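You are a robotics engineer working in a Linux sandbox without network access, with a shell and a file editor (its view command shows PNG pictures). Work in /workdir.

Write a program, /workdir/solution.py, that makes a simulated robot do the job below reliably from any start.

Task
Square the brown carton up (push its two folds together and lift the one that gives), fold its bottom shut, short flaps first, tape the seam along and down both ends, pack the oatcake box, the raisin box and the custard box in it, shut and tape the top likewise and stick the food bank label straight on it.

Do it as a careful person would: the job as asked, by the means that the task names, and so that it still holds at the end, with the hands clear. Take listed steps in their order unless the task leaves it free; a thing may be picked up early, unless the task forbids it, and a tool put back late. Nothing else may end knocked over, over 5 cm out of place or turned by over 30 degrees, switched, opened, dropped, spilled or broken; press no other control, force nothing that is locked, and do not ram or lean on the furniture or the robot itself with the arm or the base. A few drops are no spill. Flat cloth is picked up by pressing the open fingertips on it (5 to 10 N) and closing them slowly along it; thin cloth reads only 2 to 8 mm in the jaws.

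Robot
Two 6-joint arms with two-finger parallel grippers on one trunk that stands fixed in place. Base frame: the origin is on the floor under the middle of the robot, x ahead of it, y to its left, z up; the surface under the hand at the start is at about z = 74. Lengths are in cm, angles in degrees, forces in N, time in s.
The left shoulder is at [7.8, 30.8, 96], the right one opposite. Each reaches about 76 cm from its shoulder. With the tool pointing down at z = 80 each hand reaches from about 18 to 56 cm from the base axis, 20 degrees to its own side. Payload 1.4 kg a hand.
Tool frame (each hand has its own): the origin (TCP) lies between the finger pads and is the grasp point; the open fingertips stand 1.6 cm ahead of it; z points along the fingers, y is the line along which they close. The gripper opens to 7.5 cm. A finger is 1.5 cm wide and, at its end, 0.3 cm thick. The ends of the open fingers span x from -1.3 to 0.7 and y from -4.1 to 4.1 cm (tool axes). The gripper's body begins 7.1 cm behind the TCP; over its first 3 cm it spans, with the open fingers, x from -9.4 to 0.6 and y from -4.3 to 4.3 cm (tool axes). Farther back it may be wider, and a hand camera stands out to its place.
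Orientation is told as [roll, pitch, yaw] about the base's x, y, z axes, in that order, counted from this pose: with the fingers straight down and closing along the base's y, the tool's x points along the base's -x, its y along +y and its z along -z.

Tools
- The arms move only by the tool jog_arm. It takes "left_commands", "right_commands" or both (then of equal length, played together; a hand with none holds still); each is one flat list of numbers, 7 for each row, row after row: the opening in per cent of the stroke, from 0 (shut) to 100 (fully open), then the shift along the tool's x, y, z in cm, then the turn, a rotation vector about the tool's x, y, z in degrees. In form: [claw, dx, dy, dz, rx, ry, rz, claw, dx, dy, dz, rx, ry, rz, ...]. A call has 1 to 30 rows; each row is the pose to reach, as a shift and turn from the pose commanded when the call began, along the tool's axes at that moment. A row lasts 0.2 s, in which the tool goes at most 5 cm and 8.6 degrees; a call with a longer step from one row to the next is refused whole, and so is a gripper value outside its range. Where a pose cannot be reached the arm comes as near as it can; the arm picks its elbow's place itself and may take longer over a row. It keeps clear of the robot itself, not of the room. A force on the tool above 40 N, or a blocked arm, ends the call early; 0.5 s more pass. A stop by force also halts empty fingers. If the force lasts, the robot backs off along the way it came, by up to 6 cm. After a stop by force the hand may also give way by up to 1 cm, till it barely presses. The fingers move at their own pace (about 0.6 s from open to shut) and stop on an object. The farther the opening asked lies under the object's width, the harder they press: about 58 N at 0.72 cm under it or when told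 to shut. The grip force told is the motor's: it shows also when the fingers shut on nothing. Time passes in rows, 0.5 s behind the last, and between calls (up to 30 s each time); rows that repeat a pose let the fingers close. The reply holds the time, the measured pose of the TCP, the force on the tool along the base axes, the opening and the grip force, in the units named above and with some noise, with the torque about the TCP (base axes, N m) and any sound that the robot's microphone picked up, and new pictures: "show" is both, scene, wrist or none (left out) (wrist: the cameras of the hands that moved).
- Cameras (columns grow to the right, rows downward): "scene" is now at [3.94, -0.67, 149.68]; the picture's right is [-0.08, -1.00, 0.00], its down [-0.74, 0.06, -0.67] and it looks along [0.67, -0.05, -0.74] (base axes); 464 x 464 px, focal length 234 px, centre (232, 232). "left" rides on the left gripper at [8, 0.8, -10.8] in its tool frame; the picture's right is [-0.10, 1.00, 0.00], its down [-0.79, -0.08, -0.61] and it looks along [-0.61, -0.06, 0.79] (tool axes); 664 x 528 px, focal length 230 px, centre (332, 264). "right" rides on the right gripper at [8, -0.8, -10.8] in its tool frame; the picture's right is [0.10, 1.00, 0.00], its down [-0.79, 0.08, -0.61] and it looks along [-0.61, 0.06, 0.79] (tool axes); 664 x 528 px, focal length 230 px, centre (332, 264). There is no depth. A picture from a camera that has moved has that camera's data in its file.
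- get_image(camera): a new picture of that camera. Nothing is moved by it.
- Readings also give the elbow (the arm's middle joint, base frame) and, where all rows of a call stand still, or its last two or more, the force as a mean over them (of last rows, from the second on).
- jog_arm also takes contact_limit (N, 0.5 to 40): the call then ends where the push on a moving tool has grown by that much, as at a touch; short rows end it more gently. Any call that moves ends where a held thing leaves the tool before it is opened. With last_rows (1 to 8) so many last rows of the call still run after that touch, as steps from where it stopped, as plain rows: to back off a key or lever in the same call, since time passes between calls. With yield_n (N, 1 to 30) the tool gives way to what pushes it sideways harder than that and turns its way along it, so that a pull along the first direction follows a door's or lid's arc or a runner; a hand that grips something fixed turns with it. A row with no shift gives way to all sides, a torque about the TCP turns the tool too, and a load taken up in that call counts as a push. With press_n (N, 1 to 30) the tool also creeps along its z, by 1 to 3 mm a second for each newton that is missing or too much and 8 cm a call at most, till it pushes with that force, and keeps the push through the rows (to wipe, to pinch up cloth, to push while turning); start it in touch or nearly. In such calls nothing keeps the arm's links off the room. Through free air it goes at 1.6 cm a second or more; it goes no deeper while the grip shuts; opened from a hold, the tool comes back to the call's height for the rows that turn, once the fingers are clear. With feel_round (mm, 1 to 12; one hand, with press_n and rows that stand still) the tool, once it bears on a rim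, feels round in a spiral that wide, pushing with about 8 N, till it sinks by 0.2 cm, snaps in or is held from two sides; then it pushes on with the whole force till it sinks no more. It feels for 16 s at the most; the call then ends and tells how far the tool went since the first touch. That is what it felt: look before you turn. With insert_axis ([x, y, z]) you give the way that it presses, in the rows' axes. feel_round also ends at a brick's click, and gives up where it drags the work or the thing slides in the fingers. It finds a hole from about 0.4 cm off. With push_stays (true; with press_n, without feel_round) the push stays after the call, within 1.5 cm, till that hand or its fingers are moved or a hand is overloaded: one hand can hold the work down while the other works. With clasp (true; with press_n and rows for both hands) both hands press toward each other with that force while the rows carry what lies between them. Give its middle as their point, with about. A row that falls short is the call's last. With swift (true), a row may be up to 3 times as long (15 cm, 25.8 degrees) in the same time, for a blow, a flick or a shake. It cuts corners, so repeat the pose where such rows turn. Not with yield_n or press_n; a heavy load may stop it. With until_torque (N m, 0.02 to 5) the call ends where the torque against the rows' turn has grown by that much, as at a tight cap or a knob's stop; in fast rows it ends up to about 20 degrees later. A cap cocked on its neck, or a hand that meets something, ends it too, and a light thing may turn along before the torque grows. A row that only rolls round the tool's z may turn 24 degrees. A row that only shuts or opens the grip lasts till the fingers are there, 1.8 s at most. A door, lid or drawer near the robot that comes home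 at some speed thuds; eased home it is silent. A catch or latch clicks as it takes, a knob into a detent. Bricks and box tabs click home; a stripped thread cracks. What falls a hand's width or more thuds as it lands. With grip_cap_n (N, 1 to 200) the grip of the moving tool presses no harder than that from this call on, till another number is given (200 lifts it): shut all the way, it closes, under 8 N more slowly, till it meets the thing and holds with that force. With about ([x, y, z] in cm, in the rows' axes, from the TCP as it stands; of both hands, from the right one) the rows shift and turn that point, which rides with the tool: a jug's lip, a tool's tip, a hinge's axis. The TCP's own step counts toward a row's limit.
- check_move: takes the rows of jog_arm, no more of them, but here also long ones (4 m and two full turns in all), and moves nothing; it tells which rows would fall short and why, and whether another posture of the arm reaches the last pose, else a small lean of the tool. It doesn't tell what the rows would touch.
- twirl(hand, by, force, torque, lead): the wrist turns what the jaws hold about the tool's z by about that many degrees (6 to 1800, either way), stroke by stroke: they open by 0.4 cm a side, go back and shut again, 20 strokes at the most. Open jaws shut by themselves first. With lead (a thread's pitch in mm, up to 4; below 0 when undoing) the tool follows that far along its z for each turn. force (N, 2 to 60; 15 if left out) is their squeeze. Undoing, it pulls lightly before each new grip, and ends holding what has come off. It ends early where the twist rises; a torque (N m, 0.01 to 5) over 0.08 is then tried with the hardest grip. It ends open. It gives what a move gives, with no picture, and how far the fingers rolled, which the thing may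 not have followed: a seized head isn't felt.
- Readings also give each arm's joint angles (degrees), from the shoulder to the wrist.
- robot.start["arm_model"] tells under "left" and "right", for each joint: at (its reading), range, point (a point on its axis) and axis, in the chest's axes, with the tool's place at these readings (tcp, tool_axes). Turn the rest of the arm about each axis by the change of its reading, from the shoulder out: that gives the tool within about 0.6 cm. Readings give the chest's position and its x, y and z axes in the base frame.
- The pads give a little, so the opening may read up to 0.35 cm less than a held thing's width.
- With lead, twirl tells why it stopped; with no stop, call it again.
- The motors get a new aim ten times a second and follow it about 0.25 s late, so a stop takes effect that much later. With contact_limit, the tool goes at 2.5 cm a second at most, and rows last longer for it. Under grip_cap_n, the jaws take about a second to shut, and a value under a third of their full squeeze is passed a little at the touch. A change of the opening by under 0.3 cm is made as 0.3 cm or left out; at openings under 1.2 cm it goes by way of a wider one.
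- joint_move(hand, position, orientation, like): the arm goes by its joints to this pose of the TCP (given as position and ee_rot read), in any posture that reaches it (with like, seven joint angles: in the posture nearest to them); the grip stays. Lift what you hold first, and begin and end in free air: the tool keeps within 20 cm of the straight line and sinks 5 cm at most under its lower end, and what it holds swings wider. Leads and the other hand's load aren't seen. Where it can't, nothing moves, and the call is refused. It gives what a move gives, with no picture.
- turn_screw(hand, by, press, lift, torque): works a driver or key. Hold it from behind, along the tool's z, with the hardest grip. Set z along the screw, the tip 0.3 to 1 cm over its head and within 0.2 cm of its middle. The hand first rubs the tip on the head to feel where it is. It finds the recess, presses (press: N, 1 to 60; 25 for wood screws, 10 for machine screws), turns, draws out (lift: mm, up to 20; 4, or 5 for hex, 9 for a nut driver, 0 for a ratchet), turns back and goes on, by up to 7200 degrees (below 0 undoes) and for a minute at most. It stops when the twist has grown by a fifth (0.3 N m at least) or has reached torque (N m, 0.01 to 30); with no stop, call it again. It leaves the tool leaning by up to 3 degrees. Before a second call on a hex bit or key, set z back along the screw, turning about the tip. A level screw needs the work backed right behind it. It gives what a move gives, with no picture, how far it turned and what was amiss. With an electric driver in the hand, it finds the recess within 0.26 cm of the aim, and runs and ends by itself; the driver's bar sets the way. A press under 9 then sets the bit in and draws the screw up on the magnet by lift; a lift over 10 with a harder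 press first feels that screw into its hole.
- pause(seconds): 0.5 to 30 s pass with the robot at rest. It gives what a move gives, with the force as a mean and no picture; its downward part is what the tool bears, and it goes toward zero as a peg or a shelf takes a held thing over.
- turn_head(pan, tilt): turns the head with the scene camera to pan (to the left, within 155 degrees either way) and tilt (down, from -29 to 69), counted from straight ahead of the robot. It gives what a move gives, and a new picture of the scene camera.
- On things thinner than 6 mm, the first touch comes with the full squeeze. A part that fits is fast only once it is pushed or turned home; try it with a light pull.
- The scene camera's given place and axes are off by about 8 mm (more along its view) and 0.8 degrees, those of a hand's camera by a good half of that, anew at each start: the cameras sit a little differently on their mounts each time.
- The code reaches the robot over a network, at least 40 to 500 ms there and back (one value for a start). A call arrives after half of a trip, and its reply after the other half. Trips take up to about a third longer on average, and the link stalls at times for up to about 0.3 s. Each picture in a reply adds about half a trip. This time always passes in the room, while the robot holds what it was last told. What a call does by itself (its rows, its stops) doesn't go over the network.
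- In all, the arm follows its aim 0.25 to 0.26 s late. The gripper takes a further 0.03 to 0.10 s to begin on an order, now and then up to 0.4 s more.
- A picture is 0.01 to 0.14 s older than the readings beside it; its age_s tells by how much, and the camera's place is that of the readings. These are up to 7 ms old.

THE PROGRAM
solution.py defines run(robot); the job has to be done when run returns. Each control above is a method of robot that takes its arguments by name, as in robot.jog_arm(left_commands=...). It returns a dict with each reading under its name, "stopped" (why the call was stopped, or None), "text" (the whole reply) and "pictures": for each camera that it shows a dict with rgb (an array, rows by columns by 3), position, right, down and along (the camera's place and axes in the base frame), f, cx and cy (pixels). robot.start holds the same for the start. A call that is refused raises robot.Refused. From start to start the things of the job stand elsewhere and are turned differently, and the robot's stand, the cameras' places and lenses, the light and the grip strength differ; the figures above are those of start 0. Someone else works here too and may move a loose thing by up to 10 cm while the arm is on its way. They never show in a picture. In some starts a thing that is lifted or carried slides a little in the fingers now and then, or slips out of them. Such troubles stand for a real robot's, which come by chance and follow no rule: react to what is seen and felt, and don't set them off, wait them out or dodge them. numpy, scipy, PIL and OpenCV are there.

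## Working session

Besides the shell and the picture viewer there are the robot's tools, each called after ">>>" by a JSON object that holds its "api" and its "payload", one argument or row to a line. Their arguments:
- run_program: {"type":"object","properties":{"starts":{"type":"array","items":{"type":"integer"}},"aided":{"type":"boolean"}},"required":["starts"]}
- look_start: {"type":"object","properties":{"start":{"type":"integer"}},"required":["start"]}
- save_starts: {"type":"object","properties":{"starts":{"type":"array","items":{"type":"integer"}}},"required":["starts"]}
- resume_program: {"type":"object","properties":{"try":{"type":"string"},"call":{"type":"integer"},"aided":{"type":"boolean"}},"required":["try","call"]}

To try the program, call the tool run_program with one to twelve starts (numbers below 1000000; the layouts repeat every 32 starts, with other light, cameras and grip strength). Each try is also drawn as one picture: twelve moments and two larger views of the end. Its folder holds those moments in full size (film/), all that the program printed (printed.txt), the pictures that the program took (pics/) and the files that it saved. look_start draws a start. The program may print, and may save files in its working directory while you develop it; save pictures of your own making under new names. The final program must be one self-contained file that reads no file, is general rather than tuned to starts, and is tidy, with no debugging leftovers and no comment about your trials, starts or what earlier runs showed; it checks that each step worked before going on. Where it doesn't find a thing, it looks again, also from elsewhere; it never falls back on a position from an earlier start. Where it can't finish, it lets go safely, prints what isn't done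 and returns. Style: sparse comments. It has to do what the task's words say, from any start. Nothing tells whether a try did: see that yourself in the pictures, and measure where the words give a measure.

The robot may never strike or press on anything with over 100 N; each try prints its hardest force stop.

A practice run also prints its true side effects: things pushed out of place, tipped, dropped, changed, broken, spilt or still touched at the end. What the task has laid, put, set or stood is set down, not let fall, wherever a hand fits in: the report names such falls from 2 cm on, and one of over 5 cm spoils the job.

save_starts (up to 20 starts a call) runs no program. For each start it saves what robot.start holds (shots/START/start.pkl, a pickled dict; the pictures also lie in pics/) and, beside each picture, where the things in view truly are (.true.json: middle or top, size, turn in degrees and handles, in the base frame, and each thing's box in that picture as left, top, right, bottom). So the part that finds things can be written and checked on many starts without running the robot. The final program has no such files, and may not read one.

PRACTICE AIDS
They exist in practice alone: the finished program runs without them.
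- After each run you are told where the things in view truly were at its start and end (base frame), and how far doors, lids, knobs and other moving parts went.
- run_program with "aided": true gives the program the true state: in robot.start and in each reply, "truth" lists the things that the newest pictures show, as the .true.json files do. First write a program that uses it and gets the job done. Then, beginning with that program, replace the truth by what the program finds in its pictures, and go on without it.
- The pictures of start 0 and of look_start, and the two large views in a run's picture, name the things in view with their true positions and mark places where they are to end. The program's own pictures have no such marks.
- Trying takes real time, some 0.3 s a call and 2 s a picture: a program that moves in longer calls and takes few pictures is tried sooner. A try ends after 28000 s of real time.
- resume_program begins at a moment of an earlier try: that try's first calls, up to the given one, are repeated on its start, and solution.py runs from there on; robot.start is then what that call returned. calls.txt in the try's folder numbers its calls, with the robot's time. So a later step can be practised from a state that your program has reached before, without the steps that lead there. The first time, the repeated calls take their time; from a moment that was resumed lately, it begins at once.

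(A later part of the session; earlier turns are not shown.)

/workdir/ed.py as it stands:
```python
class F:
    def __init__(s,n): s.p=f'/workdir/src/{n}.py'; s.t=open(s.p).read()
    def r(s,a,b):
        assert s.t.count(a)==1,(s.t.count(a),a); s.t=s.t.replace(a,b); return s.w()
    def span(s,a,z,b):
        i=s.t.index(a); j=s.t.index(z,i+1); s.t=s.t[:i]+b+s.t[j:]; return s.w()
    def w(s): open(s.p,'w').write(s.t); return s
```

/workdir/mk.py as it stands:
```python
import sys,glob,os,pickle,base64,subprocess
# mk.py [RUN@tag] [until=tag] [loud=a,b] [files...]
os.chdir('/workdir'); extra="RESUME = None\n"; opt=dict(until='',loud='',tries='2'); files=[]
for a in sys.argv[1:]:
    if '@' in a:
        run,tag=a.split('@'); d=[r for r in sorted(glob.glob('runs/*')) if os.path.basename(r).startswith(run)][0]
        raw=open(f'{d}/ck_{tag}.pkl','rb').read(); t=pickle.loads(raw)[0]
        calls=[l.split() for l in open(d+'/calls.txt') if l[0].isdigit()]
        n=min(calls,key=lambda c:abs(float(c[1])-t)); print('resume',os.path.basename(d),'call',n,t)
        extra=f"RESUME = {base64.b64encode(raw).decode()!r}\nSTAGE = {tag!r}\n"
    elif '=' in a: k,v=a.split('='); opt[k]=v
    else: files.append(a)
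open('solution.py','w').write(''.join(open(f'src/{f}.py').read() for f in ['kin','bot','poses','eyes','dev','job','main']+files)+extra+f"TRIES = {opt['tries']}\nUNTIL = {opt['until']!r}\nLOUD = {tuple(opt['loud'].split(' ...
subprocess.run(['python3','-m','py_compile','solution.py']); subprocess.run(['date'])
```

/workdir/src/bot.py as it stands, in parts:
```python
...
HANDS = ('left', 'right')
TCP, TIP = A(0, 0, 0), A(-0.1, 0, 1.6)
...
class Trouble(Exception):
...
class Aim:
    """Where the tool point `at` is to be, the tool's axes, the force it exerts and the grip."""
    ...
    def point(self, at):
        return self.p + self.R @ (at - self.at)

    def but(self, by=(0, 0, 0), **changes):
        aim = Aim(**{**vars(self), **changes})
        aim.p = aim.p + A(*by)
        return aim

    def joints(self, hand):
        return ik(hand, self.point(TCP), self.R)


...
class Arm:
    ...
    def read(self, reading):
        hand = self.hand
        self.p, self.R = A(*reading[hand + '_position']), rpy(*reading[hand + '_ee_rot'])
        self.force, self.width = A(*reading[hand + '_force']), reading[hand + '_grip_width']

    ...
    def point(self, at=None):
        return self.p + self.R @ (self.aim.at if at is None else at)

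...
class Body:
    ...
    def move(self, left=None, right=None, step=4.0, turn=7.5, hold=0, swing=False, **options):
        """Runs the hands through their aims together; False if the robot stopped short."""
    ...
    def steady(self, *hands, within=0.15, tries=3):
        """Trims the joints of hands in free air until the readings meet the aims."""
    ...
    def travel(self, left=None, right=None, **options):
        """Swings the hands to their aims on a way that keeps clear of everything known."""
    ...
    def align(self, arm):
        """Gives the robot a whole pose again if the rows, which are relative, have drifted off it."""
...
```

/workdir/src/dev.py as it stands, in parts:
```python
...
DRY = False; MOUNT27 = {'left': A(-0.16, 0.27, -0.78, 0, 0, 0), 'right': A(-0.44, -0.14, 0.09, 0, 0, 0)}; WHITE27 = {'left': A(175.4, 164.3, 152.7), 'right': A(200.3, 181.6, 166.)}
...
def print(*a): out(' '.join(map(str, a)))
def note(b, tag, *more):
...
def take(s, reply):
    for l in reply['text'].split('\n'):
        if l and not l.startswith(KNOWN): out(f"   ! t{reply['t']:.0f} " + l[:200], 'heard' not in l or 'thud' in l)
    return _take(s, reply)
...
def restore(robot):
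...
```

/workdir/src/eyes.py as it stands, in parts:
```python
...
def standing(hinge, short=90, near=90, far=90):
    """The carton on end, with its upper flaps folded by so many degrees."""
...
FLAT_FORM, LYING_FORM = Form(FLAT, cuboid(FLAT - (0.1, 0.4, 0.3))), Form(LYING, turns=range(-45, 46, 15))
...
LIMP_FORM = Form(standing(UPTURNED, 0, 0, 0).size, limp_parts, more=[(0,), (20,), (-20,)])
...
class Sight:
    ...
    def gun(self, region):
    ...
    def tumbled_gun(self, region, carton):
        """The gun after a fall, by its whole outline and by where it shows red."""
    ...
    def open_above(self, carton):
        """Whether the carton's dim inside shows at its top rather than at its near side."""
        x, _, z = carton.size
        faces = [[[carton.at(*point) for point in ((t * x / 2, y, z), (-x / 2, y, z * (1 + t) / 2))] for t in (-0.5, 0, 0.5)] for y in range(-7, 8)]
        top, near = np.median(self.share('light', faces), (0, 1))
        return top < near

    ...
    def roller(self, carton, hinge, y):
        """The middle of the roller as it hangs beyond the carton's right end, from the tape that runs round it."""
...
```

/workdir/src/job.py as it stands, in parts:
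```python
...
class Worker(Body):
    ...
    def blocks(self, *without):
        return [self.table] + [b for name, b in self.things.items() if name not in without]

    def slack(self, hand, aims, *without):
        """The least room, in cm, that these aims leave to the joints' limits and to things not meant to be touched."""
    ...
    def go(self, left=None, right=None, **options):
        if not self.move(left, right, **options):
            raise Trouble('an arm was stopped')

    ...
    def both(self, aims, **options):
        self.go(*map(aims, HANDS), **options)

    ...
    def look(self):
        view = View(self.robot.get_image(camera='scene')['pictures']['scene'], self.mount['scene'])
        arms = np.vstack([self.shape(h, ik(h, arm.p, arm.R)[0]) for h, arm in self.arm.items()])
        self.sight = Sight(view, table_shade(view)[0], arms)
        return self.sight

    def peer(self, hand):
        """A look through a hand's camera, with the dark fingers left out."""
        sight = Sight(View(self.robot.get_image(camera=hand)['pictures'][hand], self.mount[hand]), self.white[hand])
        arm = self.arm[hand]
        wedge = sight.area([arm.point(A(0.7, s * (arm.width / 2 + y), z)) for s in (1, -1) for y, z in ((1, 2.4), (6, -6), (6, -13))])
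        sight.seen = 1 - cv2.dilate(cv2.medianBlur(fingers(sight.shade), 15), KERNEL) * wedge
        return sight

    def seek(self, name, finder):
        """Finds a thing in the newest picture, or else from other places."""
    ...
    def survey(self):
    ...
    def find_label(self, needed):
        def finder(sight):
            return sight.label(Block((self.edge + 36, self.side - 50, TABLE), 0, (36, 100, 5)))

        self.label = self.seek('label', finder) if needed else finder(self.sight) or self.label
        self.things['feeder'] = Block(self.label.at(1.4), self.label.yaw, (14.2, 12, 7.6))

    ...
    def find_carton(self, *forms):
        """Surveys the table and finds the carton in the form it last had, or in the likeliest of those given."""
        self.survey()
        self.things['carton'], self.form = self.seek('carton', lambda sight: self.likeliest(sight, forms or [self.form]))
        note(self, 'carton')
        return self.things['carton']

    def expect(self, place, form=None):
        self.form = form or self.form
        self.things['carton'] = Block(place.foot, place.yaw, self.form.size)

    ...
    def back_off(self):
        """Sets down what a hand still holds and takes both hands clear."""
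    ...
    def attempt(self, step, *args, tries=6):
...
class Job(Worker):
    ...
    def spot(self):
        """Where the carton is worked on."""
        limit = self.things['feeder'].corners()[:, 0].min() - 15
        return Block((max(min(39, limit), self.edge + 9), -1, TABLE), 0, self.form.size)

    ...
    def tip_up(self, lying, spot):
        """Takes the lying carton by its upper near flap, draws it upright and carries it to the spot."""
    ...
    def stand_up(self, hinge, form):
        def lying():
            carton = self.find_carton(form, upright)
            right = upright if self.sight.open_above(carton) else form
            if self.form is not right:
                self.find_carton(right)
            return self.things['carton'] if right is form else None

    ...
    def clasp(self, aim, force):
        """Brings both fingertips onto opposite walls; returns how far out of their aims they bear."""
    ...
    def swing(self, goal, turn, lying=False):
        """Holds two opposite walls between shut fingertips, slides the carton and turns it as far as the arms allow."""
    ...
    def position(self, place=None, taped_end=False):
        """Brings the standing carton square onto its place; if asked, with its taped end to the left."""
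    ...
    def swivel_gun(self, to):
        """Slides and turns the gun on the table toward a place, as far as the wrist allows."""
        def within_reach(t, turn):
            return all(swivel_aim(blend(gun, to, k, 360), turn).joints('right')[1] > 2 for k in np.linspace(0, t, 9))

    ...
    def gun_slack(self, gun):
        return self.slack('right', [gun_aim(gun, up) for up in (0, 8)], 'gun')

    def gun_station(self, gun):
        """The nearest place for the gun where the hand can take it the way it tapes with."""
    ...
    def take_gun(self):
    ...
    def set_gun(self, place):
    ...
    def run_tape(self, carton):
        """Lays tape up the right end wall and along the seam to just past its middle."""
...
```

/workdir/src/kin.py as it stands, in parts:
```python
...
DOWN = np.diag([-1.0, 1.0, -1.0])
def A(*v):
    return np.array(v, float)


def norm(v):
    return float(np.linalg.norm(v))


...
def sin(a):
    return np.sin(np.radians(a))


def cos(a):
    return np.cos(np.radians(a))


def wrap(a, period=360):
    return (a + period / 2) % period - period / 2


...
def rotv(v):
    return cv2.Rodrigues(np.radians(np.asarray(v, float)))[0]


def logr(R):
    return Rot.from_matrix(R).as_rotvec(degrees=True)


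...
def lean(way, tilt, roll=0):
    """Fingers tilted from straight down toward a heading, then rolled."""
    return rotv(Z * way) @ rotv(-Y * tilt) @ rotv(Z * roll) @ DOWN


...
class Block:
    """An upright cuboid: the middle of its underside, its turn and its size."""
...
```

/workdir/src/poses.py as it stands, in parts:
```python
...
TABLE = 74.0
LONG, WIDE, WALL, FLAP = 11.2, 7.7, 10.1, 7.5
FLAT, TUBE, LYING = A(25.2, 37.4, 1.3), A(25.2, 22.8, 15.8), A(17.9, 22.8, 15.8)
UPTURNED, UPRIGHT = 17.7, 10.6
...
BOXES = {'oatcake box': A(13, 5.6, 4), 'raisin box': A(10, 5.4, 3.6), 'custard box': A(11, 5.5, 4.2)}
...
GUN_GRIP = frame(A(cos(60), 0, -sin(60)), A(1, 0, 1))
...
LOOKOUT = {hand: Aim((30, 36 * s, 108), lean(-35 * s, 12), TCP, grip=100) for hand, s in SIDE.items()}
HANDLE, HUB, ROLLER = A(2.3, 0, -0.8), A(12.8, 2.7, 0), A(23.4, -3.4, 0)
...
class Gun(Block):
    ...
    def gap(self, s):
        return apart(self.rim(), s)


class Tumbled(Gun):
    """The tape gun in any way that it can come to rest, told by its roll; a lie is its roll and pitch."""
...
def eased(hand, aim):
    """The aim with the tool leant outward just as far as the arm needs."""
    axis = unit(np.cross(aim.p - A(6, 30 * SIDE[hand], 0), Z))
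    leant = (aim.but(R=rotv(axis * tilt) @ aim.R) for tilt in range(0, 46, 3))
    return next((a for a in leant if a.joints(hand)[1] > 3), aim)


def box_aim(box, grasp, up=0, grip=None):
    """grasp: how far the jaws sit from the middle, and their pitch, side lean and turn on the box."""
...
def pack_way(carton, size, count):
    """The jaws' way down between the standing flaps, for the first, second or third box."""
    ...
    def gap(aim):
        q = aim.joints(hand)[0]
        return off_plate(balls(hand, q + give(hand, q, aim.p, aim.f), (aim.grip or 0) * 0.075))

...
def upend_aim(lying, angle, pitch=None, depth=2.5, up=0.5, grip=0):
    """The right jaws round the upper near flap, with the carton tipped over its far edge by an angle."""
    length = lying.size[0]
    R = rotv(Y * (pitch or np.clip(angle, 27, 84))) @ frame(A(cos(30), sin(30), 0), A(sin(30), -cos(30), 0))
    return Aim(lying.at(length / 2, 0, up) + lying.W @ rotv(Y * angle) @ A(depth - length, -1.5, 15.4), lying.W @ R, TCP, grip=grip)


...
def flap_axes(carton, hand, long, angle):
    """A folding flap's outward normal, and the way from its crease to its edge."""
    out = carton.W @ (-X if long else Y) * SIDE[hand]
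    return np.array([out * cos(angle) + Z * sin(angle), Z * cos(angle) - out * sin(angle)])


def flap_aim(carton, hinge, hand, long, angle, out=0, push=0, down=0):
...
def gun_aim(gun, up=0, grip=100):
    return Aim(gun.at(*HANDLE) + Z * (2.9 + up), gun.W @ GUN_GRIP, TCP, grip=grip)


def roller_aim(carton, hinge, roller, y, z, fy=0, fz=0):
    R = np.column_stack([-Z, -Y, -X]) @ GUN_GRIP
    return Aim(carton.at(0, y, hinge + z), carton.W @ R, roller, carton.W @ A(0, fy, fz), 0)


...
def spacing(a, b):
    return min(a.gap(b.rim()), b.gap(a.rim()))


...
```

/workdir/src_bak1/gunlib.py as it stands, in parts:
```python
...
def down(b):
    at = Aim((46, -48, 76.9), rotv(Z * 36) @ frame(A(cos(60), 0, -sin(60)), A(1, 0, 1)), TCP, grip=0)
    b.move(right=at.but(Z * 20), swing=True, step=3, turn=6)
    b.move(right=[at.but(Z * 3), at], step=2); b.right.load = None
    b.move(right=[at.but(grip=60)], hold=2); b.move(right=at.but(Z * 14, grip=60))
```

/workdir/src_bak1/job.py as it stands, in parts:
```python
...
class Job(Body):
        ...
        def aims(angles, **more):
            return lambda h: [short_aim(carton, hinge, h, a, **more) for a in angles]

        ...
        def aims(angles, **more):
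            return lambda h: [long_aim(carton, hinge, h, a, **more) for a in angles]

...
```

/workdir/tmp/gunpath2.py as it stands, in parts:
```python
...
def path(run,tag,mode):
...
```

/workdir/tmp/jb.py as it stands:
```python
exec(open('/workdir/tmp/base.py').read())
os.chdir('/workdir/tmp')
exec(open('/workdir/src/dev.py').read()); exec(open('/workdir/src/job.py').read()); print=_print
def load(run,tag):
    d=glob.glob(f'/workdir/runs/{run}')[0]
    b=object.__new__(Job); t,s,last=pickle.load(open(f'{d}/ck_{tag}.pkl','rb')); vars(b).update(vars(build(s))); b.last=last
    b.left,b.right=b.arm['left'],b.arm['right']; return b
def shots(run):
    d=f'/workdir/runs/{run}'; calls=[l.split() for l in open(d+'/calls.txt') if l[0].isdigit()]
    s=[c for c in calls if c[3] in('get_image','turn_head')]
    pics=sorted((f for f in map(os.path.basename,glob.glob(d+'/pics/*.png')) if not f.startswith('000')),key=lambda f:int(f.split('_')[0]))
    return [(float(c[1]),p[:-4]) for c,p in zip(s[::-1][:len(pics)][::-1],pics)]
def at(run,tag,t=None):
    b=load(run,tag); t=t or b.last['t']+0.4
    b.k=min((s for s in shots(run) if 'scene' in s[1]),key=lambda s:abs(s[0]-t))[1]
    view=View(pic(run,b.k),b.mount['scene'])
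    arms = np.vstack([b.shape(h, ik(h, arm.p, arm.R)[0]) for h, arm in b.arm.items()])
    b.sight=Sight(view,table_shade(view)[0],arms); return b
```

```bash
cd /workdir && sed -n '/== square/,$p' runs/127_start3/full.txt | grep -v survey | cut -c1-130 | head -24; for f in runs/1[012]*_start*/full.txt; do awk -v f=$f '/== square/{on=1} on&&/^\[carton/{c++; if(c==1) first=$3 $4 " " $5; last=$0} on&&/^\[(stood|carried|swung)/{match($0,/lw=[0-9]+/); s=s " " substr($1,2,3) (RSTART?substr($0,RSTART+2,RLENGTH-2):"=90")} on&&/== upend/{split(last,a," "); s=s " at " a[3] a[4] " " a[5] " " a[6]} /^\[crs/{if(on){match($0,/lw=[0-9]+/); print substr(f,6,11), first, s, "crs", (RSTART?substr($0,RSTART+2,RLENGTH-2):"=90"); exit}}' $f; done | tail -42
```

```text
== square 231.3
[carton t231] [50.8 4.4] 3.80 h15.8 a90 fit0.99 
[unmoved t239] carton [0.3 -0.1] -0.40 1.00 Re[-0.  0.1 0.1] lw=91
[pinched t246] 0.31 Re[0.1 -0. -0.3] bbf=-3 ftf=4 lw=88
[stood t252] Re[0.3 0.2 0.8] bbf=4 ftf=2
[carried t255] Re[-0.2 0.1 0.3] bbf=2 ftf=2 lw=73
[carton t266] [40.7 2.1] -5.30 h25.2 a-5 fit0.95 
== upend 265.6
[carton t266] [40.7 2.1] -5.30 h25.2 a-5 fit0.95 
[unmoved t272] carton [0. 0.] 1.50 0.95 Le[-0.2 -0.2 0. ] Re[-0.1 0.  0. ] ftf=2 lw=77
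[clasp t278] -0.77 Le[-0.1 -0.5 0.1] Re[-0.1 0.4 0.2] lw=66
[swung t281] Le[-0.1 -0.8 0.3] Re[-0.2 0.8 0.2] lw=60
[carton t304] [36.6 -1.6] 13.90 h25.2 a14 fit0.94 
[unmoved t309] carton [5.1 1.4] 3.00 0.85 Le[-0.1 -0.1 -0. ] Re[-0.1 -0.  0. ] lw=65
fold_short: the carton has moved
[carton t335] [37.6 -1. ] 20.20 h25.2 a20 fit0.93 
[unmoved t340] carton [3.8 0.6] 3.00 0.86 Le[-0.2 -0.1 -0.5] Re[-0.1 0.1 -0.1] lw=65
fold_short: the carton has moved
[carton t366] [36.7 -1.3] 14.60 h25.2 a15 fit0.94 
[unmoved t370] carton [4.9 0.9] 6.00 0.86 Le[-0.1 -0. -0.1] Re[-0.  0.1 -0. ] lw=65
fold_short: the carton has moved
[carton t396] [36.9 -1.4] 15.70 h25.2 a16 fit0.94 
[unmoved t401] carton [4.7 1.1] 3.80 0.85 Le[-0.2 -0. -0.2] Re[0. 0.1 0. ] lw=65
fold_short: the carton has moved
101_start13 [45.9-8.3] -3.00  sto=88 car=88 at [40.7-0.2] 2.20 h25.2 crs =90
101_start18 [42.71.8] 0.00  sto=89 car=80 at [40.31.4] -3.40 h25.2 crs =84
101_start2/ [44.41.4] -3.70  sto=89 car=80 at [40.1.5] -5.20 h25.2 crs =81
101_start21 [49.6-4.5] -3.00  sto=90 car=90 at [42.3-0.7] 0.80 h25.2 crs =90
101_start22 [43.7-9. ]  sto=90 car=90 at [40.-0.7] -0.70 h25.2 crs =90
101_start26 [52.7-17.8] -3.00  sto=88 car=91 at [43.10. ] 1.40 crs =90
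101_start5/ [46.5-4.2] 6.80  sto=80 car=90 at [40.9-0.4] 0.00 h25.2 crs =88
108_start1/ [52.2-18.8] -0.70  sto=88 car=90 at [41.7-0.8] 1.50 h25.2 crs =90
108_start21 [49.6-5.9] -3.00  sto=89 car=89 at [43.3-0.7] 1.10 h25.2 crs =89
108_start25 [47.19.2] -27.00  swu=85 sto=85 car=85 at [39.80.1] -0.80 h25.2 crs =85
108_start26 [55.9-10.1] 4.50  sto=87 car=87 at [43.9-0.8] -0.10 h25.2 crs =87
108_start30 [49.8-10.8] -0.40  sto=88 car=89 at [42.7-0.1] 4.50 h25.2 crs =92
108_start5/ [45.1-6.5] 7.10  sto=89 car=100 at [39.8-1.5] 4.50 h25.2 crs =91
108_start8/ [43.50.7] -3.00  sto=89 car=82 at [40.11.3] -3.80 h25.2 crs =84
119_start1/ [57.4-17.9] 4.50  sto=86 car=87 at [41.5-1.4] 0.70 h25.2 crs =87
119_start12 [44.2-9.2] 2.60  sto=88 car=88 at [38.7-1.3] 0.70 h25.2 crs =89
119_start17 [43.45. ]  sto=90 car=76 at [40.32.5] -3.70 h25.2 swu=73 crs =84
119_start2/ [43.7-7. ]  sto=90 car=85 at [39.0.9] -1.90 h25.2 crs =85
119_start20 [45.-0.2] 2.60  sto=90 car=87 at [38.90.1] -3.40 h25.2 crs =86
119_start22 [43.9-8. ]  sto=89 car=84 at [39.1.9] -3.00 h25.2 crs =86
119_start25 [44.4.1] 0.40  sto=85 car=84 at [39.-0.8] -3.00 h25.2 crs =83
119_start26 [52.9-18.5] -0.40  sto=90 car=88 at [42.81. ] -0.40 crs =88
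119_start29 [45.4-3.2] -3.00  sto=83 car=83 at [39.-0.3] -1.10 h25.2 crs =85
119_start30 [49.9-10.7] -1.50  sto=90 car=90 at [41.70.2] 1.90 h25.2 crs =90
119_start9/ [50.3-14.6] 5.20  sto=87 car=86 at [38.40.3] -7.10 h25.2 crs =85
127_start10 [46.2-6. ]  sto=90 car=86 at [40.80.5] -1.90 h25.2 crs =86
127_start11 [46.6-15.5] 0.00  sto=88 car=88 at [40.1.2] 1.90 h25.2 crs =91
127_start14 [45.9-0.9] 5.60  sto=88 car=88 at [38.6-0.9] -1.90 h25.2 crs =90
127_start15 [49.9-6.4] -2.60  sto=89 car=104 at [42.-2.1] 9.00 h25.2 swu=95 crs =92
127_start16 [50.3-7.8] 1.10  sto=90 car=87 at [40.9-0. ] 0.70 crs =90
127_start18 [43.5-7.6] 10.50  sto=90 car=88 at [39.40.8] 0.00 h25.2 crs =90
127_start29 [45.5-3.3] -2.90  sto=83 car=83 at [38.60.2] -0.80 h25.2 crs =85
127_start4/ [50.5-14.2] -7.90  sto=90 car=88 at [39.30.6] 0.80 h25.2 crs =88
127_start6/ [48.9-2. ]  sto=89 car=89 at [38.7-0.7] -0.80 h25.2 crs =88
127_start7/ [50.2-6.7] -3.40  sto=88 car=86 at [41.2-0. ] -4.40 crs =87
```

```bash
cd /workdir && cat > tmp/e1.py <<'EOF'
import sys; sys.path.insert(0,'/workdir')
from ed import F
j=F('job')
j.r(", float(sight.dbg))", ")")
j.r("""        sight = self.peer('left')
        seen = sight.roller(carton, self.hinge, off)""","""        seen = self.peer('left').roller(carton, self.hinge, off)""")
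j.r("self.things, self.packed, self.put_down = {}, [], None","self.things, self.packed, self.missed, self.put_down = {}, [], [], None")
j.r("FLAT_FORM, UPTURNED, True","FLAT_FORM, None, True")
j.r("rated.append((abs(grasp[0]) * 3 + abs(grasp[1]) / 2 + abs(grasp[2]) * 2 - room * 25, room, grasp))",
    "rated.append((np.abs(grasp) @ (3, 0.5, 2, 0) - room * 25 + self.missed.count((name, grasp)) * 15, room, grasp))")
j.r("""        self.go(box_aim(box, grasp), step=1)
        if self.left.p[2] > self.left.aim.point(TCP)[2] + 1:""","""        self.missed.append((name, grasp))
        self.go(box_aim(box, grasp), step=1)
        if self.left.p[2] > self.left.aim.point(TCP)[2] + 1.4 + abs(grasp[2]) / 40:""")
j.r("""        del self.things[name]
        aim = self.left.aim""","""        del self.things[name], self.missed[-1]
        aim = self.left.aim""")
j.r("""                self.move(**{hand: way}, step=1.2)
""","""                self.move(**{hand: way}, step=1.2)
                self.align(arm)
""")
j.span("    def stand_up(self, hinge, form):","    # ------------------------------------------------------------ moving the carton",'''    def stand_up(self, hinge, form):
        upright = LIMP_FORM if self.limp else standing(hinge, 0, 0, 0)
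        for _ in range(5):
            carton = self.find_carton(form, upright) if self.hinge == hinge else self.find_carton(form)
            right = upright if self.hinge == hinge and self.sight.open_above(carton) else form
            if self.form is not right:
                carton = self.find_carton(right)
            if right is upright:
                return
            propped = carton.fit < 0.94 and spacing(carton, self.things['feeder']) < 1
            if propped or abs(carton.yaw) > 20 or self.slack('right', [upend_aim(carton, 0, up=0, grip=100)], 'carton') < -0.5:
                self.swing(A(max(43, self.edge + carton.size[0] / 2 + 1.4), -4, TABLE), -carton.yaw, True)
            else:
                self.hinge = hinge
                self.tip_up(carton, self.spot)
                self.expect(self.spot, upright)
        raise Trouble('the carton did not stand up')

''')
j.r("goal = Block(spot.at(-lying.size[0] / 2 - WIDE - 1), spot.yaw, lying.size)",
    "goal = Block(spot.at(-lying.size[0] / 2 - WIDE - 1, np.clip(near.foot[1] - spot.foot[1], 0, 5) * self.limp), spot.yaw, lying.size)")
j.r("40 if carton.size[2] < self.hinge + 6 else 48","40 if lying or carton.size[2] < self.hinge + 6 else 48")
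j.r("""        out = self.clasp(aim, 6)
        self.both(lambda h: [aim(h, out, 6, a)""","""        out = self.clasp(aim, 7.5)
        self.both(lambda h: [aim(h, out, 7.5, a)""")
j.r("""                push, resist = np.clip(push + 1.8 * lag, 2, 12 if long else 7), np.clip(resist + 2 * slide, -5, 5)
                for h in hands:
                    down[h] = np.clip(down[h] + 1.5 * (off[h][2] - lag * sin(angle)), -2 * max(cos(angle), 0), 3)
""","""                for h in hands:
                    down[h] = np.clip(down[h] + 1.5 * (off[h][2] - lag * sin(angle)), -2 * max(cos(angle), 0), 3)
                if not long and angle < 80:
                    lag = max(flap_axes(carton, h, long, angle - 15)[0] @ off[h] for h in hands) - 0.2
                push, resist = np.clip(push + 1.8 * lag, 2, 12 if long else 7), np.clip(resist + 2 * slide, -5, 5)
""")
j.r("""            if not -5 < lag < 2:
""","""            if not -5 < lag < 2 or not long and min(flap_axes(carton, h, long, angle)[1] @ off[h] for h in hands) < -3:
""")
j.r("""        carton, before = self.position(), self.form
        deep =""","""        def within_reach(hand):
            return self.slack(hand, [flap_aim(carton, self.hinge, hand, False, *at) for at in ((0, 3), (90, 0), (159, 0))], 'carton') > 0.5

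        carton, before, unfolded = self.find_carton(), self.form, standing(self.hinge, 0, 0, 0)
        if not (self.limp and abs(carton.yaw) < 18 and all(map(within_reach, HANDS))):
            carton = self.position()
        deep =""".replace('unfolded','open_form'))
j.r("""        self.find_carton(standing(self.hinge, 90, 0, 0), before)
        if self.form is before:
""","""        carton = self.find_carton(standing(self.hinge, 90, 0, 0), open_form)
        if self.form is open_form:
            self.expect(carton, before)
""")
j.r("""< 2 and abs(gun.yaw - home.yaw) < 10:""","""< 3 and abs(wrap(gun.yaw - home.yaw)) < 15:""")
j.r("""        self.travel(right=aim(off, 4.2), step=3, turn=6)
""","""        beside = aim(off - 4, 6 - self.hinge).but(X * max(self.edge + 15 - carton.foot[0], 0))
        self.travel(right=beside.but(R=rotv(Y * 15) @ beside.R), step=3, turn=6)
        self.go(right=aim(off, 4.2), step=2.5)
""")
j.r("self.go(right=gun_aim(seen, 10, 0), step=2)","self.go(right=gun_aim(seen, 8, 0), step=2)")
j.r("""            note(self, 'pack', name)
        short = self.left.p[2] - aims[-1].p[2]
""","""            note(self, 'pack', name)
            short = self.left.p[2] - aim.p[2]
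            if short > 3:
                raise Trouble(f'the {name} does not go in')
""")
j.r("""        self.go(right=[short(70, 0, 2), short(95, 0, 11)], step=1)
""","""        self.go(right=[short(70, 0, 2), short(95, 0, 11)], step=1)
        note(self, 'anchor')
        if self.right.point()[2] < self.right.aim.p[2] - 1.3:
            self.go(right=short(125, 0, 0, 11), step=1)
""")
j.r("f[0].fit > 0.88)","f[0].fit > (0.8 if f[1] is LYING_FORM else 0.88))")
F('poses').r("carton.at(-3.2, -2, z + up)","carton.at(-3.2, -3.3, z + up)")
F('dev').r("'LYING_FORM')","'LYING_FORM', 'LIMP_FORM')").r("vars(b).setdefault('holder', None);","vars(b).setdefault('holder', None); vars(b).setdefault('missed', []);")
F('dev').r("    b.take(b.robot.start); b.look()","    if STAGE == 'upend': b.form = LIMP_FORM\n    b.take(b.robot.start); b.look()")
EOF
python3 tmp/e1.py && cat > tmp/t2.py <<'EOF'
exec(open('/workdir/tmp/jb.py').read())
for h in HANDS: print(LOOKOUT[h].joints(h))
for z in (100,102,104,106):
  for t in (12,20,28): print(z,t,Aim((30, 36, z), lean(-35, t), TCP, grip=100).joints('left'))
b=load('127_start3','upend')
for x in (31,35,39,42,44):
  print(x,[[round(min(b.slack(h,[flap_aim(Block((x,y,74),yaw,TUBE), b.hinge, h, False, *at) for at in ((0, 3), (90, 0), (159, 0))], 'carton') for h in HANDS),1) for yaw in (-16,0,16)] for y in (-7,0,4,7)])
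for x in (31,35,39,42,44):
  print(x,[round(min(a.joints('left')[1] for a in pack_way(Block((x,y,74),0,TUBE),BOXES['custard box'],2)),1) for y in (-4,-1,2)],[round(norm(logr(pack_way(Block((x,y,74),0,TUBE),BOXES['custard box'],2)[-1].R@DOWN))) for y in (-4,-1,2)])
EOF
python3 tmp/t2.py | sed 's/np.float64//g'
```

```text
(array([-12.5,  -1.8,  82.1,  91.6,  81.2, -46.8]), (-3.553023752743755))
(array([-12.5,  -1.8,  82.1,  91.6,  81.2, -46.8]), (-3.553023752743755))
100 12 (array([-12.5,  -6.2, 104.9,  73. ,  81.2, -46.8]), (14.952032544534958))
100 20 (array([-16.7, -10.8, 109.2,  68.9,  74.4, -50. ]), (19.09716603233572))
100 28 (array([-21.5, -14.9, 113.5,  65.1,  67. , -53.1]), (22.915567445718338))
102 12 (array([-12.5,  -5.6,  99.9,  77.6,  81.2, -46.8]), (10.429831528295665))
102 20 (array([-16.7, -10.2, 104.1,  73.4,  74.4, -50. ]), (14.622732829473534))
102 28 (array([-21.5, -14.3, 108.5,  69.5,  67. , -53.1]), (18.483082915942035))
104 12 (array([-12.5,  -4.7,  94.4,  82.1,  81.2, -46.8]), (5.873002426219472))
104 20 (array([-16.7,  -9.3,  98.7,  77.9,  74.4, -50. ]), (10.139961047908741))
104 28 (array([-21.5, -13.5, 103.2,  73.9,  67. , -53.1]), (14.068482432107729))
106 12 (array([-12.5,  -3.5,  88.5,  86.8,  81.2, -46.8]), (1.2332959766298046))
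106 20 (array([-16.7,  -8.1,  93. ,  82.4,  74.4, -50. ]), (5.603908832642432))
106 28 (array([-21.5, -12.2,  97.5,  78.4,  67. , -53.1]), (9.629340268866088))
31 [[(4.5), (5.0), (3.0)], [(4.1), (6.4), (4.1)], [(3.5), (5.7), (4.5)], [(3.0), (5.0), (4.5)]]
35 [[(3.0), (4.8), (2.2)], [(3.0), (5.9), (3.0)], [(2.6), (5.3), (3.1)], [(2.2), (4.8), (3.0)]]
39 [[(0.8), (4.1), (0.9)], [(1.3), (5.0), (1.3)], [(1.2), (4.6), (1.2)], [(0.9), (4.1), (0.8)]]
42 [[(-17.1), (3.4), (-11.9)], [(-11.7), (4.0), (-11.7)], [(-11.4), (3.7), (-13.5)], [(-11.9), (3.4), (-17.1)]]
44 [[(-25.8), (2.6), (-16.4)], [(-17.8), (3.1), (-17.8)], [(-16.4), (3.0), (-25.0)], [(-16.4), (2.6), (-25.8)]]
31 [(3.9), (3.4), (7.1)] [0, 0, 0]
35 [(3.7), (3.5), (7.8)] [0, 0, 0]
39 [(4.0), (3.4), (3.6)] [0, 0, 0]
42 [(3.3), (3.9), (4.2)] [6, 0, 0]
44 [(3.3), (3.6), (3.3)] [9, 3, 0]
```

```bash
cd /workdir && cat > tmp/e2.py <<'EOF'
import sys; sys.path.insert(0,'/workdir')
from ed import F
j=F('job')
F('poses').r("Aim((30, 36 * s, 108), lean(-35 * s, 12)","Aim((30, 36 * s, 106), lean(-35 * s, 22)")
F('eyes').r("            self.dbg = [(g.lie, round(g.fit, 2)) for g in map(fitted, Tumbled.LIES)] if DRY else 0\n","")
j.r("self.form, self.hinge, self.limp = FLAT_FORM, None, True","self.form, self.hinge, self.limp, self.fallen = FLAT_FORM, None, True, False")
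j.r("""        self.things['gun'] = self.seek('tape gun', lambda sight: sight.gun(self.top))
""","""        if self.fallen:
            self.things['gun'] = self.seek('tape gun', lambda sight: sight.tumbled_gun(self.top, self.things['carton']))
            self.fallen = any(self.things['gun'].lie)
            note(self, 'fallen', self.things['gun'].lie, self.things['gun'].foot, self.things['gun'].yaw, self.things['gun'].fit, 'red tape gun')
        if not self.fallen:
            self.things['gun'] = self.seek('tape gun', lambda sight: sight.gun(self.top))
""")
j.r("""                arm.held = arm.load = self.put_down = None
            way, arm""","""                arm.held = arm.load = self.put_down = None
                self.fallen |= hand == 'right'
            way, arm""")
j.span("    def ready_gun(self):","    def stow_gun",'''    def grip_gun(self, gun, least, most):
        self.go(right=self.right.aim.but(grip=0), hold=4, grip_cap_n=200)
        note(self, 'gun', self.right.width)
        if not least < self.right.width < most:
            raise Trouble('missed the tape gun')
        aim, rim = self.right.aim, gun.rim()
        del self.things['gun']
        self.right.held = np.column_stack([(rim[:, :3] - aim.p) @ aim.R, rim[:, 3]])
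        self.right.load = 4.5, (gun.at(10.3, 0, 2.1) - aim.p) @ aim.R

    def lay_gun(self, place, aim, away):
        self.travel(right=aim.but(Z * 8), step=3, turn=6)
        note(self, 'gundown', 'red tape gun', self.right.p, self.right.width)
        self.go(right=[aim.but(Z * 3), aim.but(Z * 0.5)], step=1.2)
        self.right.held = self.right.load = self.put_down = None
        self.go(right=aim.but(Z * 0.2), step=1)
        self.go(right=aim.but(Z * 0.2, grip=away[0].grip), hold=3)
        self.things['gun'] = place
        self.go(right=away, step=1.5)

    def roll_gun(self, gun):
        """Gives a fallen gun a quarter turn: from its wrong side onto its edge, or from its edge onto its right side."""
        def carried(place):
            turn = place.axes @ gun.axes.T
            return Aim(place.hub + turn @ (aim.p - gun.hub), turn @ aim.R, TCP, grip=0)

        def away(place):
            return [carried(place).but(Z * up - carried(place).R[:, 2] * 4.5, grip=100 if on_edge else 55) for up in (0, 10)]

        def rating(place):
            room = min(place.rim()[:, 0].min() - self.edge - 8, *(b.gap(place.rim()) - 3 for b in self.blocks('gun')[1:]))
            return min(room, self.slack('right', [carried(place), *away(place)], 'gun'), 4) - norm(place.foot[:2] - (6, -30)) / 20

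        on_edge = gun.lie[0] == 90
        aim = max((fallen_aim(gun, turn) for turn in (0, 180)), key=lambda aim: self.slack('right', [aim, aim.but(Z * 4)], 'gun'))
        lie, yaws = ((24, gun.lie[1]), range(30, 106, 15)) if on_edge else ((262, -8), range(-150, -74, 15))
        place = max((Tumbled((x, y, TABLE), yaw, lie) for x, y, yaw in product(range(38, 60, 3), range(-52, -33, 4), yaws)), key=rating)
        note(self, 'rollgun', place.foot, place.yaw, rating(place), aim.joints('right'))
        above = eased('right', aim.but(Z * 7))
        self.travel(right=above)
        self.go(right=eased('right', aim.but(Z * 4.5)))
        self.steady('right')
        self.go(right=aim, step=1)
        self.grip_gun(gun, *((4.2, 6.6) if on_edge else (1.5, 3.6)))
        self.put_down = lambda: self.lay_gun(place, carried(place), away(place))
        self.go(right=above.but(grip=0), step=2)
        self.put_down()
        self.survey()

    def ready_gun(self):
        self.survey()
        self.gun_home = self.gun_home or self.things['gun']
        for _ in range(8):
            gun = self.things['gun']
            if self.fallen:
                self.roll_gun(gun)
            elif self.gun_slack(gun) < 1:
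                self.swivel_gun(self.gun_station(gun))
            else:
                return
        raise Trouble('the tape gun does not come to lie within reach')

''')
j.span("        self.go(right=gun_aim(seen, grip=0), hold=4, grip_cap_n=200)","    def run_tape",'''        place = seen if self.gun_slack(gun) > 2 else self.gun_station(gun)
        self.grip_gun(seen, 1.5, 3.6)
        self.put_down = lambda: self.lay_gun(place, gun_aim(place, 0, 0), [gun_aim(place, 8)])
        self.go(right=gun_aim(seen, 8, 0), step=2)
        note(self, 'gunup', 'red tape gun', self.right.p)

''')
j.r("""        place = self.take_gun()
        self.run_tape(carton)
        self.set_gun(place)
""","""        self.take_gun()
        self.run_tape(carton)
        self.put_down()
""")
F('poses').r("def gun_aim(gun, up=0, grip=100):",'''def fallen_aim(gun, turn):
    """The jaws from above, over the roll of a gun on its edge or the handle of one on its wrong side."""
    return eased('right', Aim(gun.hub + Z * 3.8 if gun.lie[0] == 90 else gun.at(3.5, 0, 3.3), gun.W @ lean(turn, 0), TCP, grip=100))


def gun_aim(gun, up=0, grip=100):''')
EOF
python3 tmp/e2.py && cat > src/x1.py <<'EOF'

def run(robot):
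    b = restore(robot)
    for k, (lean_, up, z) in enumerate(((15, 6, 0), (0, 14, 0), (-8, 8, 0), (15, 10, 0), (-15, 5, 0), (5, 20, 0))):
        try:
            b.attempt(b.ready_gun, tries=3); carton = b.find_carton(); b.take_gun()
            roller = GUN_GRIP.T @ (ROLLER - HANDLE)
            beside = roller_aim(carton, 0, roller, -LONG - 9 - 10 * (lean_ < 10), up).but(X * (max(b.edge + 15 - carton.foot[0], 0) + 7 * (lean_ < 10)))
            b.travel(right=beside.but(R=rotv(Y * lean_) @ beside.R), step=3, turn=6)
            b.right.held = b.right.load = b.put_down = None; b.fallen = True
            b.move(right=b.right.aim.but(grip=40), hold=6); print('DROP', k, lean_, up); b.back_off()
        except Trouble as e: print('TROUBLE', e); b.back_off()
    b.attempt(b.ready_gun, tries=3)
EOF
python3 mk.py 127_start11@tape3 loud=fallen,rollgun,gun x1
```

```text
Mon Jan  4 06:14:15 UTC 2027
resume 127_start11 call ['543', '906.5', 's', 'jog_arm'] 906.5
```

>>> {"api": "resume_program", "payload": {
  "try": "127_start11",
  "call": 543,
  "aided": true
}}

```text
start 11: the program crashed; ended at 907 s after 2 calls; force stops 0; side effects: none; picture: runs/131_start11/film.png
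truly, at the start (base frame, cm): brown carton middle [45.6, -14.8, 74.2], turned -91.0 degrees; oatcake box middle [36.1, 19.6, 76.0], turned -100.0 degrees; brown carton inside top [41.1, -14.7, 81.8], turned -91.0 degrees; raisin box middle [49.0, 6.6, 75.8], turned 25.0 degrees; custard box middle [47.8, 21.0, 76.1], turned -47.0 degrees; food bank label middle [70.5, 0.0, 81.5], turned -110.0 degrees; brown carton left bottom flap middle [37.1, -11.1, 74.8], turned to 0.0 degrees (shut 90.0, open 0.0); brown carton front bottom flap middle [36.7, -14.6, 74.2], turned to 0.0 degrees (shut 90.0, open 0.0); brown carton left wall middle [45.6, -11.3, 74.8], turned to 2.0 degrees (shut 90.0, open 0.0); brown carton back bottom flap middle [36.4, -29.6, 75.1], turned to 0.0 degrees (shut 90.0, open 0.0); brown carton back wall middle [45.3, -29.8, 75.1], turned to 178.0 degrees (shut 90.0, open 0.0); brown carton left top flap middle [54.1, -11.4, 74.8], turned to 0.0 degrees (shut 90.0, open 0.0); brown carton front top flap middle [54.4, -14.9, 74.2], turned to 0.0 degrees (shut 90.0, open 0.0); brown carton back top flap middle [54.2, -29.9, 75.1], turned to 0.0 degrees (shut 90.0, open 0.0)
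truly, at the end (base frame, cm): brown carton middle [30.8, -2.0, 79.2], turned 90.0 degrees; oatcake box middle [35.0, -4.5, 76.7], turned -87.0 degrees; brown carton inside top [38.4, -2.0, 74.8], turned 90.0 degrees; raisin box middle [42.4, -3.7, 76.4], turned -88.0 degrees; custard box middle [37.1, -4.0, 80.8], turned 3.0 degrees; food bank label middle [70.5, 0.0, 81.5], turned -110.0 degrees; red tape gun middle [48.0, -52.2, 76.9], turned 25.0 degrees
truly, parts that move: brown carton left bottom flap turns from 90 (shut) to 0 (open) degrees: 0 at the start, 0 to 160.5 on the way, 89.7 at the end; brown carton front bottom flap turns from 90 (shut) to 0 (open) degrees: 0 at the start, -2.4 to 90.5 on the way, 90 at the end; brown carton left wall turns from 90 (shut) to 0 (open) degrees: 2 at the start, 2 to 135 on the way, 87.7 at the end; brown carton back bottom flap turns from 90 (shut) to 0 (open) degrees: 0 at the start, -4.9 to 90.5 on the way, 90 at the end; brown carton back wall turns from 90 (shut) to 0 (open) degrees: 178 at the start, 45 to 178 on the way, 92.3 at the end; brown carton left top flap turns from 90 (shut) to 0 (open) degrees: 0 at the start, 0 to 96.9 on the way, 90 at the end; brown carton front top flap turns from 90 (shut) to 0 (open) degrees: 0 at the start, -0.8 to 90.3 on the way, 90.3 at the end; brown carton back top flap turns from 90 (shut) to 0 (open) degrees: 0 at the start, -3 to 90.3 on the way, 89.8 at the end
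Traceback (most recent call last):
  File "solution.py", line 2144, in run
    b.attempt(b.ready_gun, tries=3); carton = b.find_carton(); b.take_gun()
    ~~~~~~~~~^^^^^^^^^^^^^^^^^^^^^^
  File "solution.py", line 1305, in attempt
    return step(*args)
  File "solution.py", line 1917, in ready_gun
    self.survey()
    ~~~~~~~~~~~^^
  File "solution.py", line 1239, in survey
    if self.fallen:
       ^^^^^^^^^^^
AttributeError: 'Job' object has no attribute 'fallen'
```

```bash
cd /workdir && python3 -c "
from ed import F
F('dev').r(\"vars(b).setdefault('missed', []);\",\"vars(b).setdefault('missed', []); vars(b).setdefault('fallen', False);\")" && python3 mk.py 127_start11@tape3 loud=fallen,rollgun,gun x1
```

```text
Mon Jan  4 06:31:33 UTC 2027
resume 127_start11 call ['543', '906.5', 's', 'jog_arm'] 906.5
```

>>> {"api": "resume_program", "payload": {
  "try": "127_start11",
  "call": 543,
  "aided": true
}}

```text
start 11: the program crashed; ended at 966 s after 47 calls; force stops 0; side effects: none; picture: runs/132_start11/film.png
truly, at the start (base frame, cm): brown carton middle [45.6, -14.8, 74.2], turned -91.0 degrees; oatcake box middle [36.1, 19.6, 76.0], turned -100.0 degrees; brown carton inside top [41.1, -14.7, 81.8], turned -91.0 degrees; raisin box middle [49.0, 6.6, 75.8], turned 25.0 degrees; custard box middle [47.8, 21.0, 76.1], turned -47.0 degrees; food bank label middle [70.5, 0.0, 81.5], turned -110.0 degrees; brown carton left bottom flap middle [37.1, -11.1, 74.8], turned to 0.0 degrees (shut 90.0, open 0.0); brown carton front bottom flap middle [36.7, -14.6, 74.2], turned to 0.0 degrees (shut 90.0, open 0.0); brown carton left wall middle [45.6, -11.3, 74.8], turned to 2.0 degrees (shut 90.0, open 0.0); brown carton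 back bottom flap middle [36.4, -29.6, 75.1], turned to 0.0 degrees (shut 90.0, open 0.0); brown carton back wall middle [45.3, -29.8, 75.1], turned to 178.0 degrees (shut 90.0, open 0.0); brown carton left top flap middle [54.1, -11.4, 74.8], turned to 0.0 degrees (shut 90.0, open 0.0); brown carton front top flap middle [54.4, -14.9, 74.2], turned to 0.0 degrees (shut 90.0, open 0.0); brown carton back top flap middle [54.2, -29.9, 75.1], turned to 0.0 degrees (shut 90.0, open 0.0)
truly, at the end (base frame, cm): brown carton middle [30.7, -1.9, 79.2], turned 90.0 degrees; food bank label middle [70.5, 0.0, 81.5], turned -110.0 degrees; red tape gun middle [51.8, -30.4, 76.9], turned -137.0 degrees
truly, parts that move: brown carton left bottom flap turns from 90 (shut) to 0 (open) degrees: 0 at the start, 0 to 0 on the way, 0 at the end; brown carton front bottom flap turns from 90 (shut) to 0 (open) degrees: 0 at the start, 0 to 0 on the way, 0 at the end; brown carton left wall turns from 90 (shut) to 0 (open) degrees: 2 at the start, 2 to 87.7 on the way, 87.7 at the end; brown carton back bottom flap turns from 90 (shut) to 0 (open) degrees: 0 at the start, 0 to 0 on the way, 0 at the end; brown carton back wall turns from 90 (shut) to 0 (open) degrees: 178 at the start, 178 to 178 on the way, 178 at the end; brown carton left top flap turns from 90 (shut) to 0 (open) degrees: 0 at the start, 0 to 0 on the way, 0 at the end; brown carton front top flap turns from 90 (shut) to 0 (open) degrees: 0 at the start, 0 to 90.3 on the way, 90.3 at the end; brown carton back top flap turns from 90 (shut) to 0 (open) degrees: 0 at the start, 0 to 89.8 on the way, 89.8 at the end
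[gun t916] 2.18 Re[-0.2 -0.2 0. ] 
DROP 0 15 6
[fallen t931] (90, 158) [52.8 -21.1 74. ] 9.70 0.97 red tape gun 
[rollgun t931] [53. -36. 74.] 60 1.63 (array([10.7, 63.2, 41.3, 72.5, 90. , 1. ]), np.float64(3.244628584429563)) 
[gun t942] 5.41 Re[-0.1 -0.1 -0. ] rtf=95
[fallen t959] (0, 0) [49.5 -33.3 74. ] -138.75 1.30 red[51.8, -30.4, 76.9] y-137 t0 
ready_gun: no place to take the tape gun from
ready_gun: no place to take the tape gun from
ready_gun: no place to take the tape gun from
TROUBLE no place to take the tape gun from
ready_gun: no place to take the tape gun from
ready_gun: no place to take the tape gun from
ready_gun: no place to take the tape gun from
TROUBLE no place to take the tape gun from
ready_gun: no place to take the tape gun from
ready_gun: no place to take the tape gun from
ready_gun: no place to take the tape gun from
TROUBLE no place to take the tape gun from
ready_gun: no place to take the tape gun from
ready_gun: no place to take the tape gun from
ready_gun: no place to take the tape gun from
TROUBLE no place to take the tape gun from
ready_gun: no place to take the tape gun from
ready_gun: no place to take the tape gun from
ready_gun: no place to take the tape gun from
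TROUBLE no place to take the tape gun from
ready_gun: no place to take the tape gun from
ready_gun: no place to take the tape gun from
ready_gun: no place to take the tape gun from
Traceback (most recent call last):
  File "solution.py", line 2151, in run
    b.attempt(b.ready_gun, tries=3)
    ~~~~~~~~~^^^^^^^^^^^^^^^^^^^^^^
  File "solution.py", line 1305, in attempt
    return step(*args)
  File "solution.py", line 1924, in ready_gun
    self.swivel_gun(self.gun_station(gun))
                    ~~~~~~~~~~~~~~~~^^^^^
  File "solution.py", line 1865, in gun_station
    raise Trouble('no place to take the tape gun from')
<run_path>.Trouble: no place to take the tape gun from
```

```bash
cd /workdir && cat > tmp/e3.py <<'EOF'
import sys; sys.path.insert(0,'/workdir')
from ed import F
j=F('job')
j.span("        if self.fallen:\n            self.things['gun'] = self.seek","        self.find_label(self.label is None)","""        self.things['gun'] = self.seek('tape gun', lambda sight: sight.tumbled_gun(self.top, self.things['carton']) if self.fallen else sight.gun(self.top))
""")
j.span("    def roll_gun(self, gun):","    def ready_gun",'''    def fetch_gun(self, gun):
        """Brings a fallen gun a step on: from its wrong side onto its edge, from there onto its right side, and then back."""
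        def carried(aim, place):
            turn = place.axes @ gun.axes.T
            down = Aim(place.hub + turn @ (aim.p - gun.hub), turn @ aim.R, TCP, grip=0)
            return [down] + [down.but(Z * up - down.R[:, 2] * 4.5, grip=55 if roll == 180 else 100) for up in (0, 8)]

        def rating(aim, place):
            room = min(place.rim()[:, 0].min() - self.edge - 5, *(b.gap(place.rim()) - 3 for b in self.blocks('gun')[1:]))
            return min(room, self.slack('right', carried(aim, place), 'gun'), 3) + reach[aim] - norm(place.hub - self.gun_home.at(6)) / 20

        roll = gun.lie[0]
        lie, yaw = {0: ((0, 0), 40), 90: ((24, gun.lie[1]), 65), 180: ((262, -8), -115)}[roll]
        reach = {aim: min(self.slack('right', [aim], 'gun'), 1) for aim in (fallen_aim(gun, turn) for turn in (0, 180))}
        places = [Tumbled((x, y, TABLE), yaw + by, lie) for x, y, by in product(range(38, 60, 3), range(-56, -33, 4), (0, -15, 15))]
        aim, place = max(product(reach, places), key=lambda way: rating(*way))
        note(self, 'fetch', gun.lie, gun.foot, gun.yaw, gun.fit, 'red tape gun', place.foot, place.yaw, rating(aim, place))
        above = eased('right', aim.but(Z * 7))
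        self.travel(right=above)
        self.go(right=eased('right', aim.but(Z * 4.5)))
        self.steady('right')
        self.go(right=aim, step=1)
        self.grip_gun(gun, 5.4 if roll == 90 else 2.5)
        self.put_down = lambda: self.lay_gun(place, *carried(aim, place))
        self.go(right=above.but(grip=0), step=2)
        self.put_down()
        self.fallen = roll > 0
        self.survey()

''')
j.r("def grip_gun(self, gun, least, most):","def grip_gun(self, gun, width):").r("if not least < self.right.width < most:","if abs(self.right.width - width) > 1.1:").r("self.grip_gun(seen, 1.5, 3.6)","self.grip_gun(seen, 2.5)")
j.r("def lay_gun(self, place, aim, away):","def lay_gun(self, place, aim, *away):").r("gun_aim(place, 0, 0), [gun_aim(place, 8)])","gun_aim(place, 0, 0), gun_aim(place, 8))")
F('poses').r("gun.at(3.5, 0, 3.3)","gun.at(3.8, 0, 2.3)").r("or the handle of one on its wrong side","or the handle of one on its side")
EOF
python3 tmp/e3.py; python3 mk.py 127_start11@tape3 loud=fetch x1
```

```text
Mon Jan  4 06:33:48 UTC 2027
resume 127_start11 call ['543', '906.5', 's', 'jog_arm'] 906.5
```

>>> {"api": "resume_program", "payload": {
  "try": "127_start11",
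  "call": 543,
  "aided": true
}}

```text
start 11: the program crashed; ended at 932 s after 17 calls; force stops 0; side effects: none; picture: runs/133_start11/film.png
truly, at the start (base frame, cm): brown carton middle [45.6, -14.8, 74.2], turned -91.0 degrees; oatcake box middle [36.1, 19.6, 76.0], turned -100.0 degrees; brown carton inside top [41.1, -14.7, 81.8], turned -91.0 degrees; raisin box middle [49.0, 6.6, 75.8], turned 25.0 degrees; custard box middle [47.8, 21.0, 76.1], turned -47.0 degrees; food bank label middle [70.5, 0.0, 81.5], turned -110.0 degrees; brown carton left bottom flap middle [37.1, -11.1, 74.8], turned to 0.0 degrees (shut 90.0, open 0.0); brown carton front bottom flap middle [36.7, -14.6, 74.2], turned to 0.0 degrees (shut 90.0, open 0.0); brown carton left wall middle [45.6, -11.3, 74.8], turned to 2.0 degrees (shut 90.0, open 0.0); brown carton back bottom flap middle [36.4, -29.6, 75.1], turned to 0.0 degrees (shut 90.0, open 0.0); brown carton back wall middle [45.3, -29.8, 75.1], turned to 178.0 degrees (shut 90.0, open 0.0); brown carton left top flap middle [54.1, -11.4, 74.8], turned to 0.0 degrees (shut 90.0, open 0.0); brown carton front top flap middle [54.4, -14.9, 74.2], turned to 0.0 degrees (shut 90.0, open 0.0); brown carton back top flap middle [54.2, -29.9, 75.1], turned to 0.0 degrees (shut 90.0, open 0.0)
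truly, at the end (base frame, cm): brown carton middle [30.8, -2.0, 79.2], turned 90.0 degrees; food bank label middle [70.5, 0.0, 81.5], turned -110.0 degrees
truly, parts that move: brown carton left bottom flap turns from 90 (shut) to 0 (open) degrees: 0 at the start, 0 to 0 on the way, 0 at the end; brown carton front bottom flap turns from 90 (shut) to 0 (open) degrees: 0 at the start, 0 to 0 on the way, 0 at the end; brown carton left wall turns from 90 (shut) to 0 (open) degrees: 2 at the start, 2 to 87.7 on the way, 87.7 at the end; brown carton back bottom flap turns from 90 (shut) to 0 (open) degrees: 0 at the start, 0 to 0 on the way, 0 at the end; brown carton back wall turns from 90 (shut) to 0 (open) degrees: 178 at the start, 178 to 178 on the way, 178 at the end; brown carton left top flap turns from 90 (shut) to 0 (open) degrees: 0 at the start, 0 to 0 on the way, 0 at the end; brown carton front top flap turns from 90 (shut) to 0 (open) degrees: 0 at the start, 0 to 90.3 on the way, 90.3 at the end; brown carton back top flap turns from 90 (shut) to 0 (open) degrees: 0 at the start, 0 to 89.8 on the way, 89.8 at the end
DROP 0 15 6
Traceback (most recent call last):
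  File "solution.py", line 2139, in run
    b.attempt(b.ready_gun, tries=3); carton = b.find_carton(); b.take_gun()
    ~~~~~~~~~^^^^^^^^^^^^^^^^^^^^^^
  File "solution.py", line 1300, in attempt
    return step(*args)
  File "solution.py", line 1917, in ready_gun
    self.roll_gun(gun)
    ^^^^^^^^^^^^^
AttributeError: 'Job' object has no attribute 'roll_gun'
```

```bash
cd /workdir && sed -i 's/self.roll_gun(gun)/self.fetch_gun(gun)/' src/job.py && cat >> mk.py <<'EOF'
import re
src=open('solution.py').read()
print('undefined:',{n for n in re.findall(r'self\.(\w+)',src) if not re.search(rf'def {n}\b|self\.{n}\b[^=\n(]*= ',src)})
EOF
python3 mk.py 127_start11@tape3 loud=fetch x1
```

```text
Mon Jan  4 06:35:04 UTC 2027
resume 127_start11 call ['543', '906.5', 's', 'jog_arm'] 906.5
undefined: set()
```

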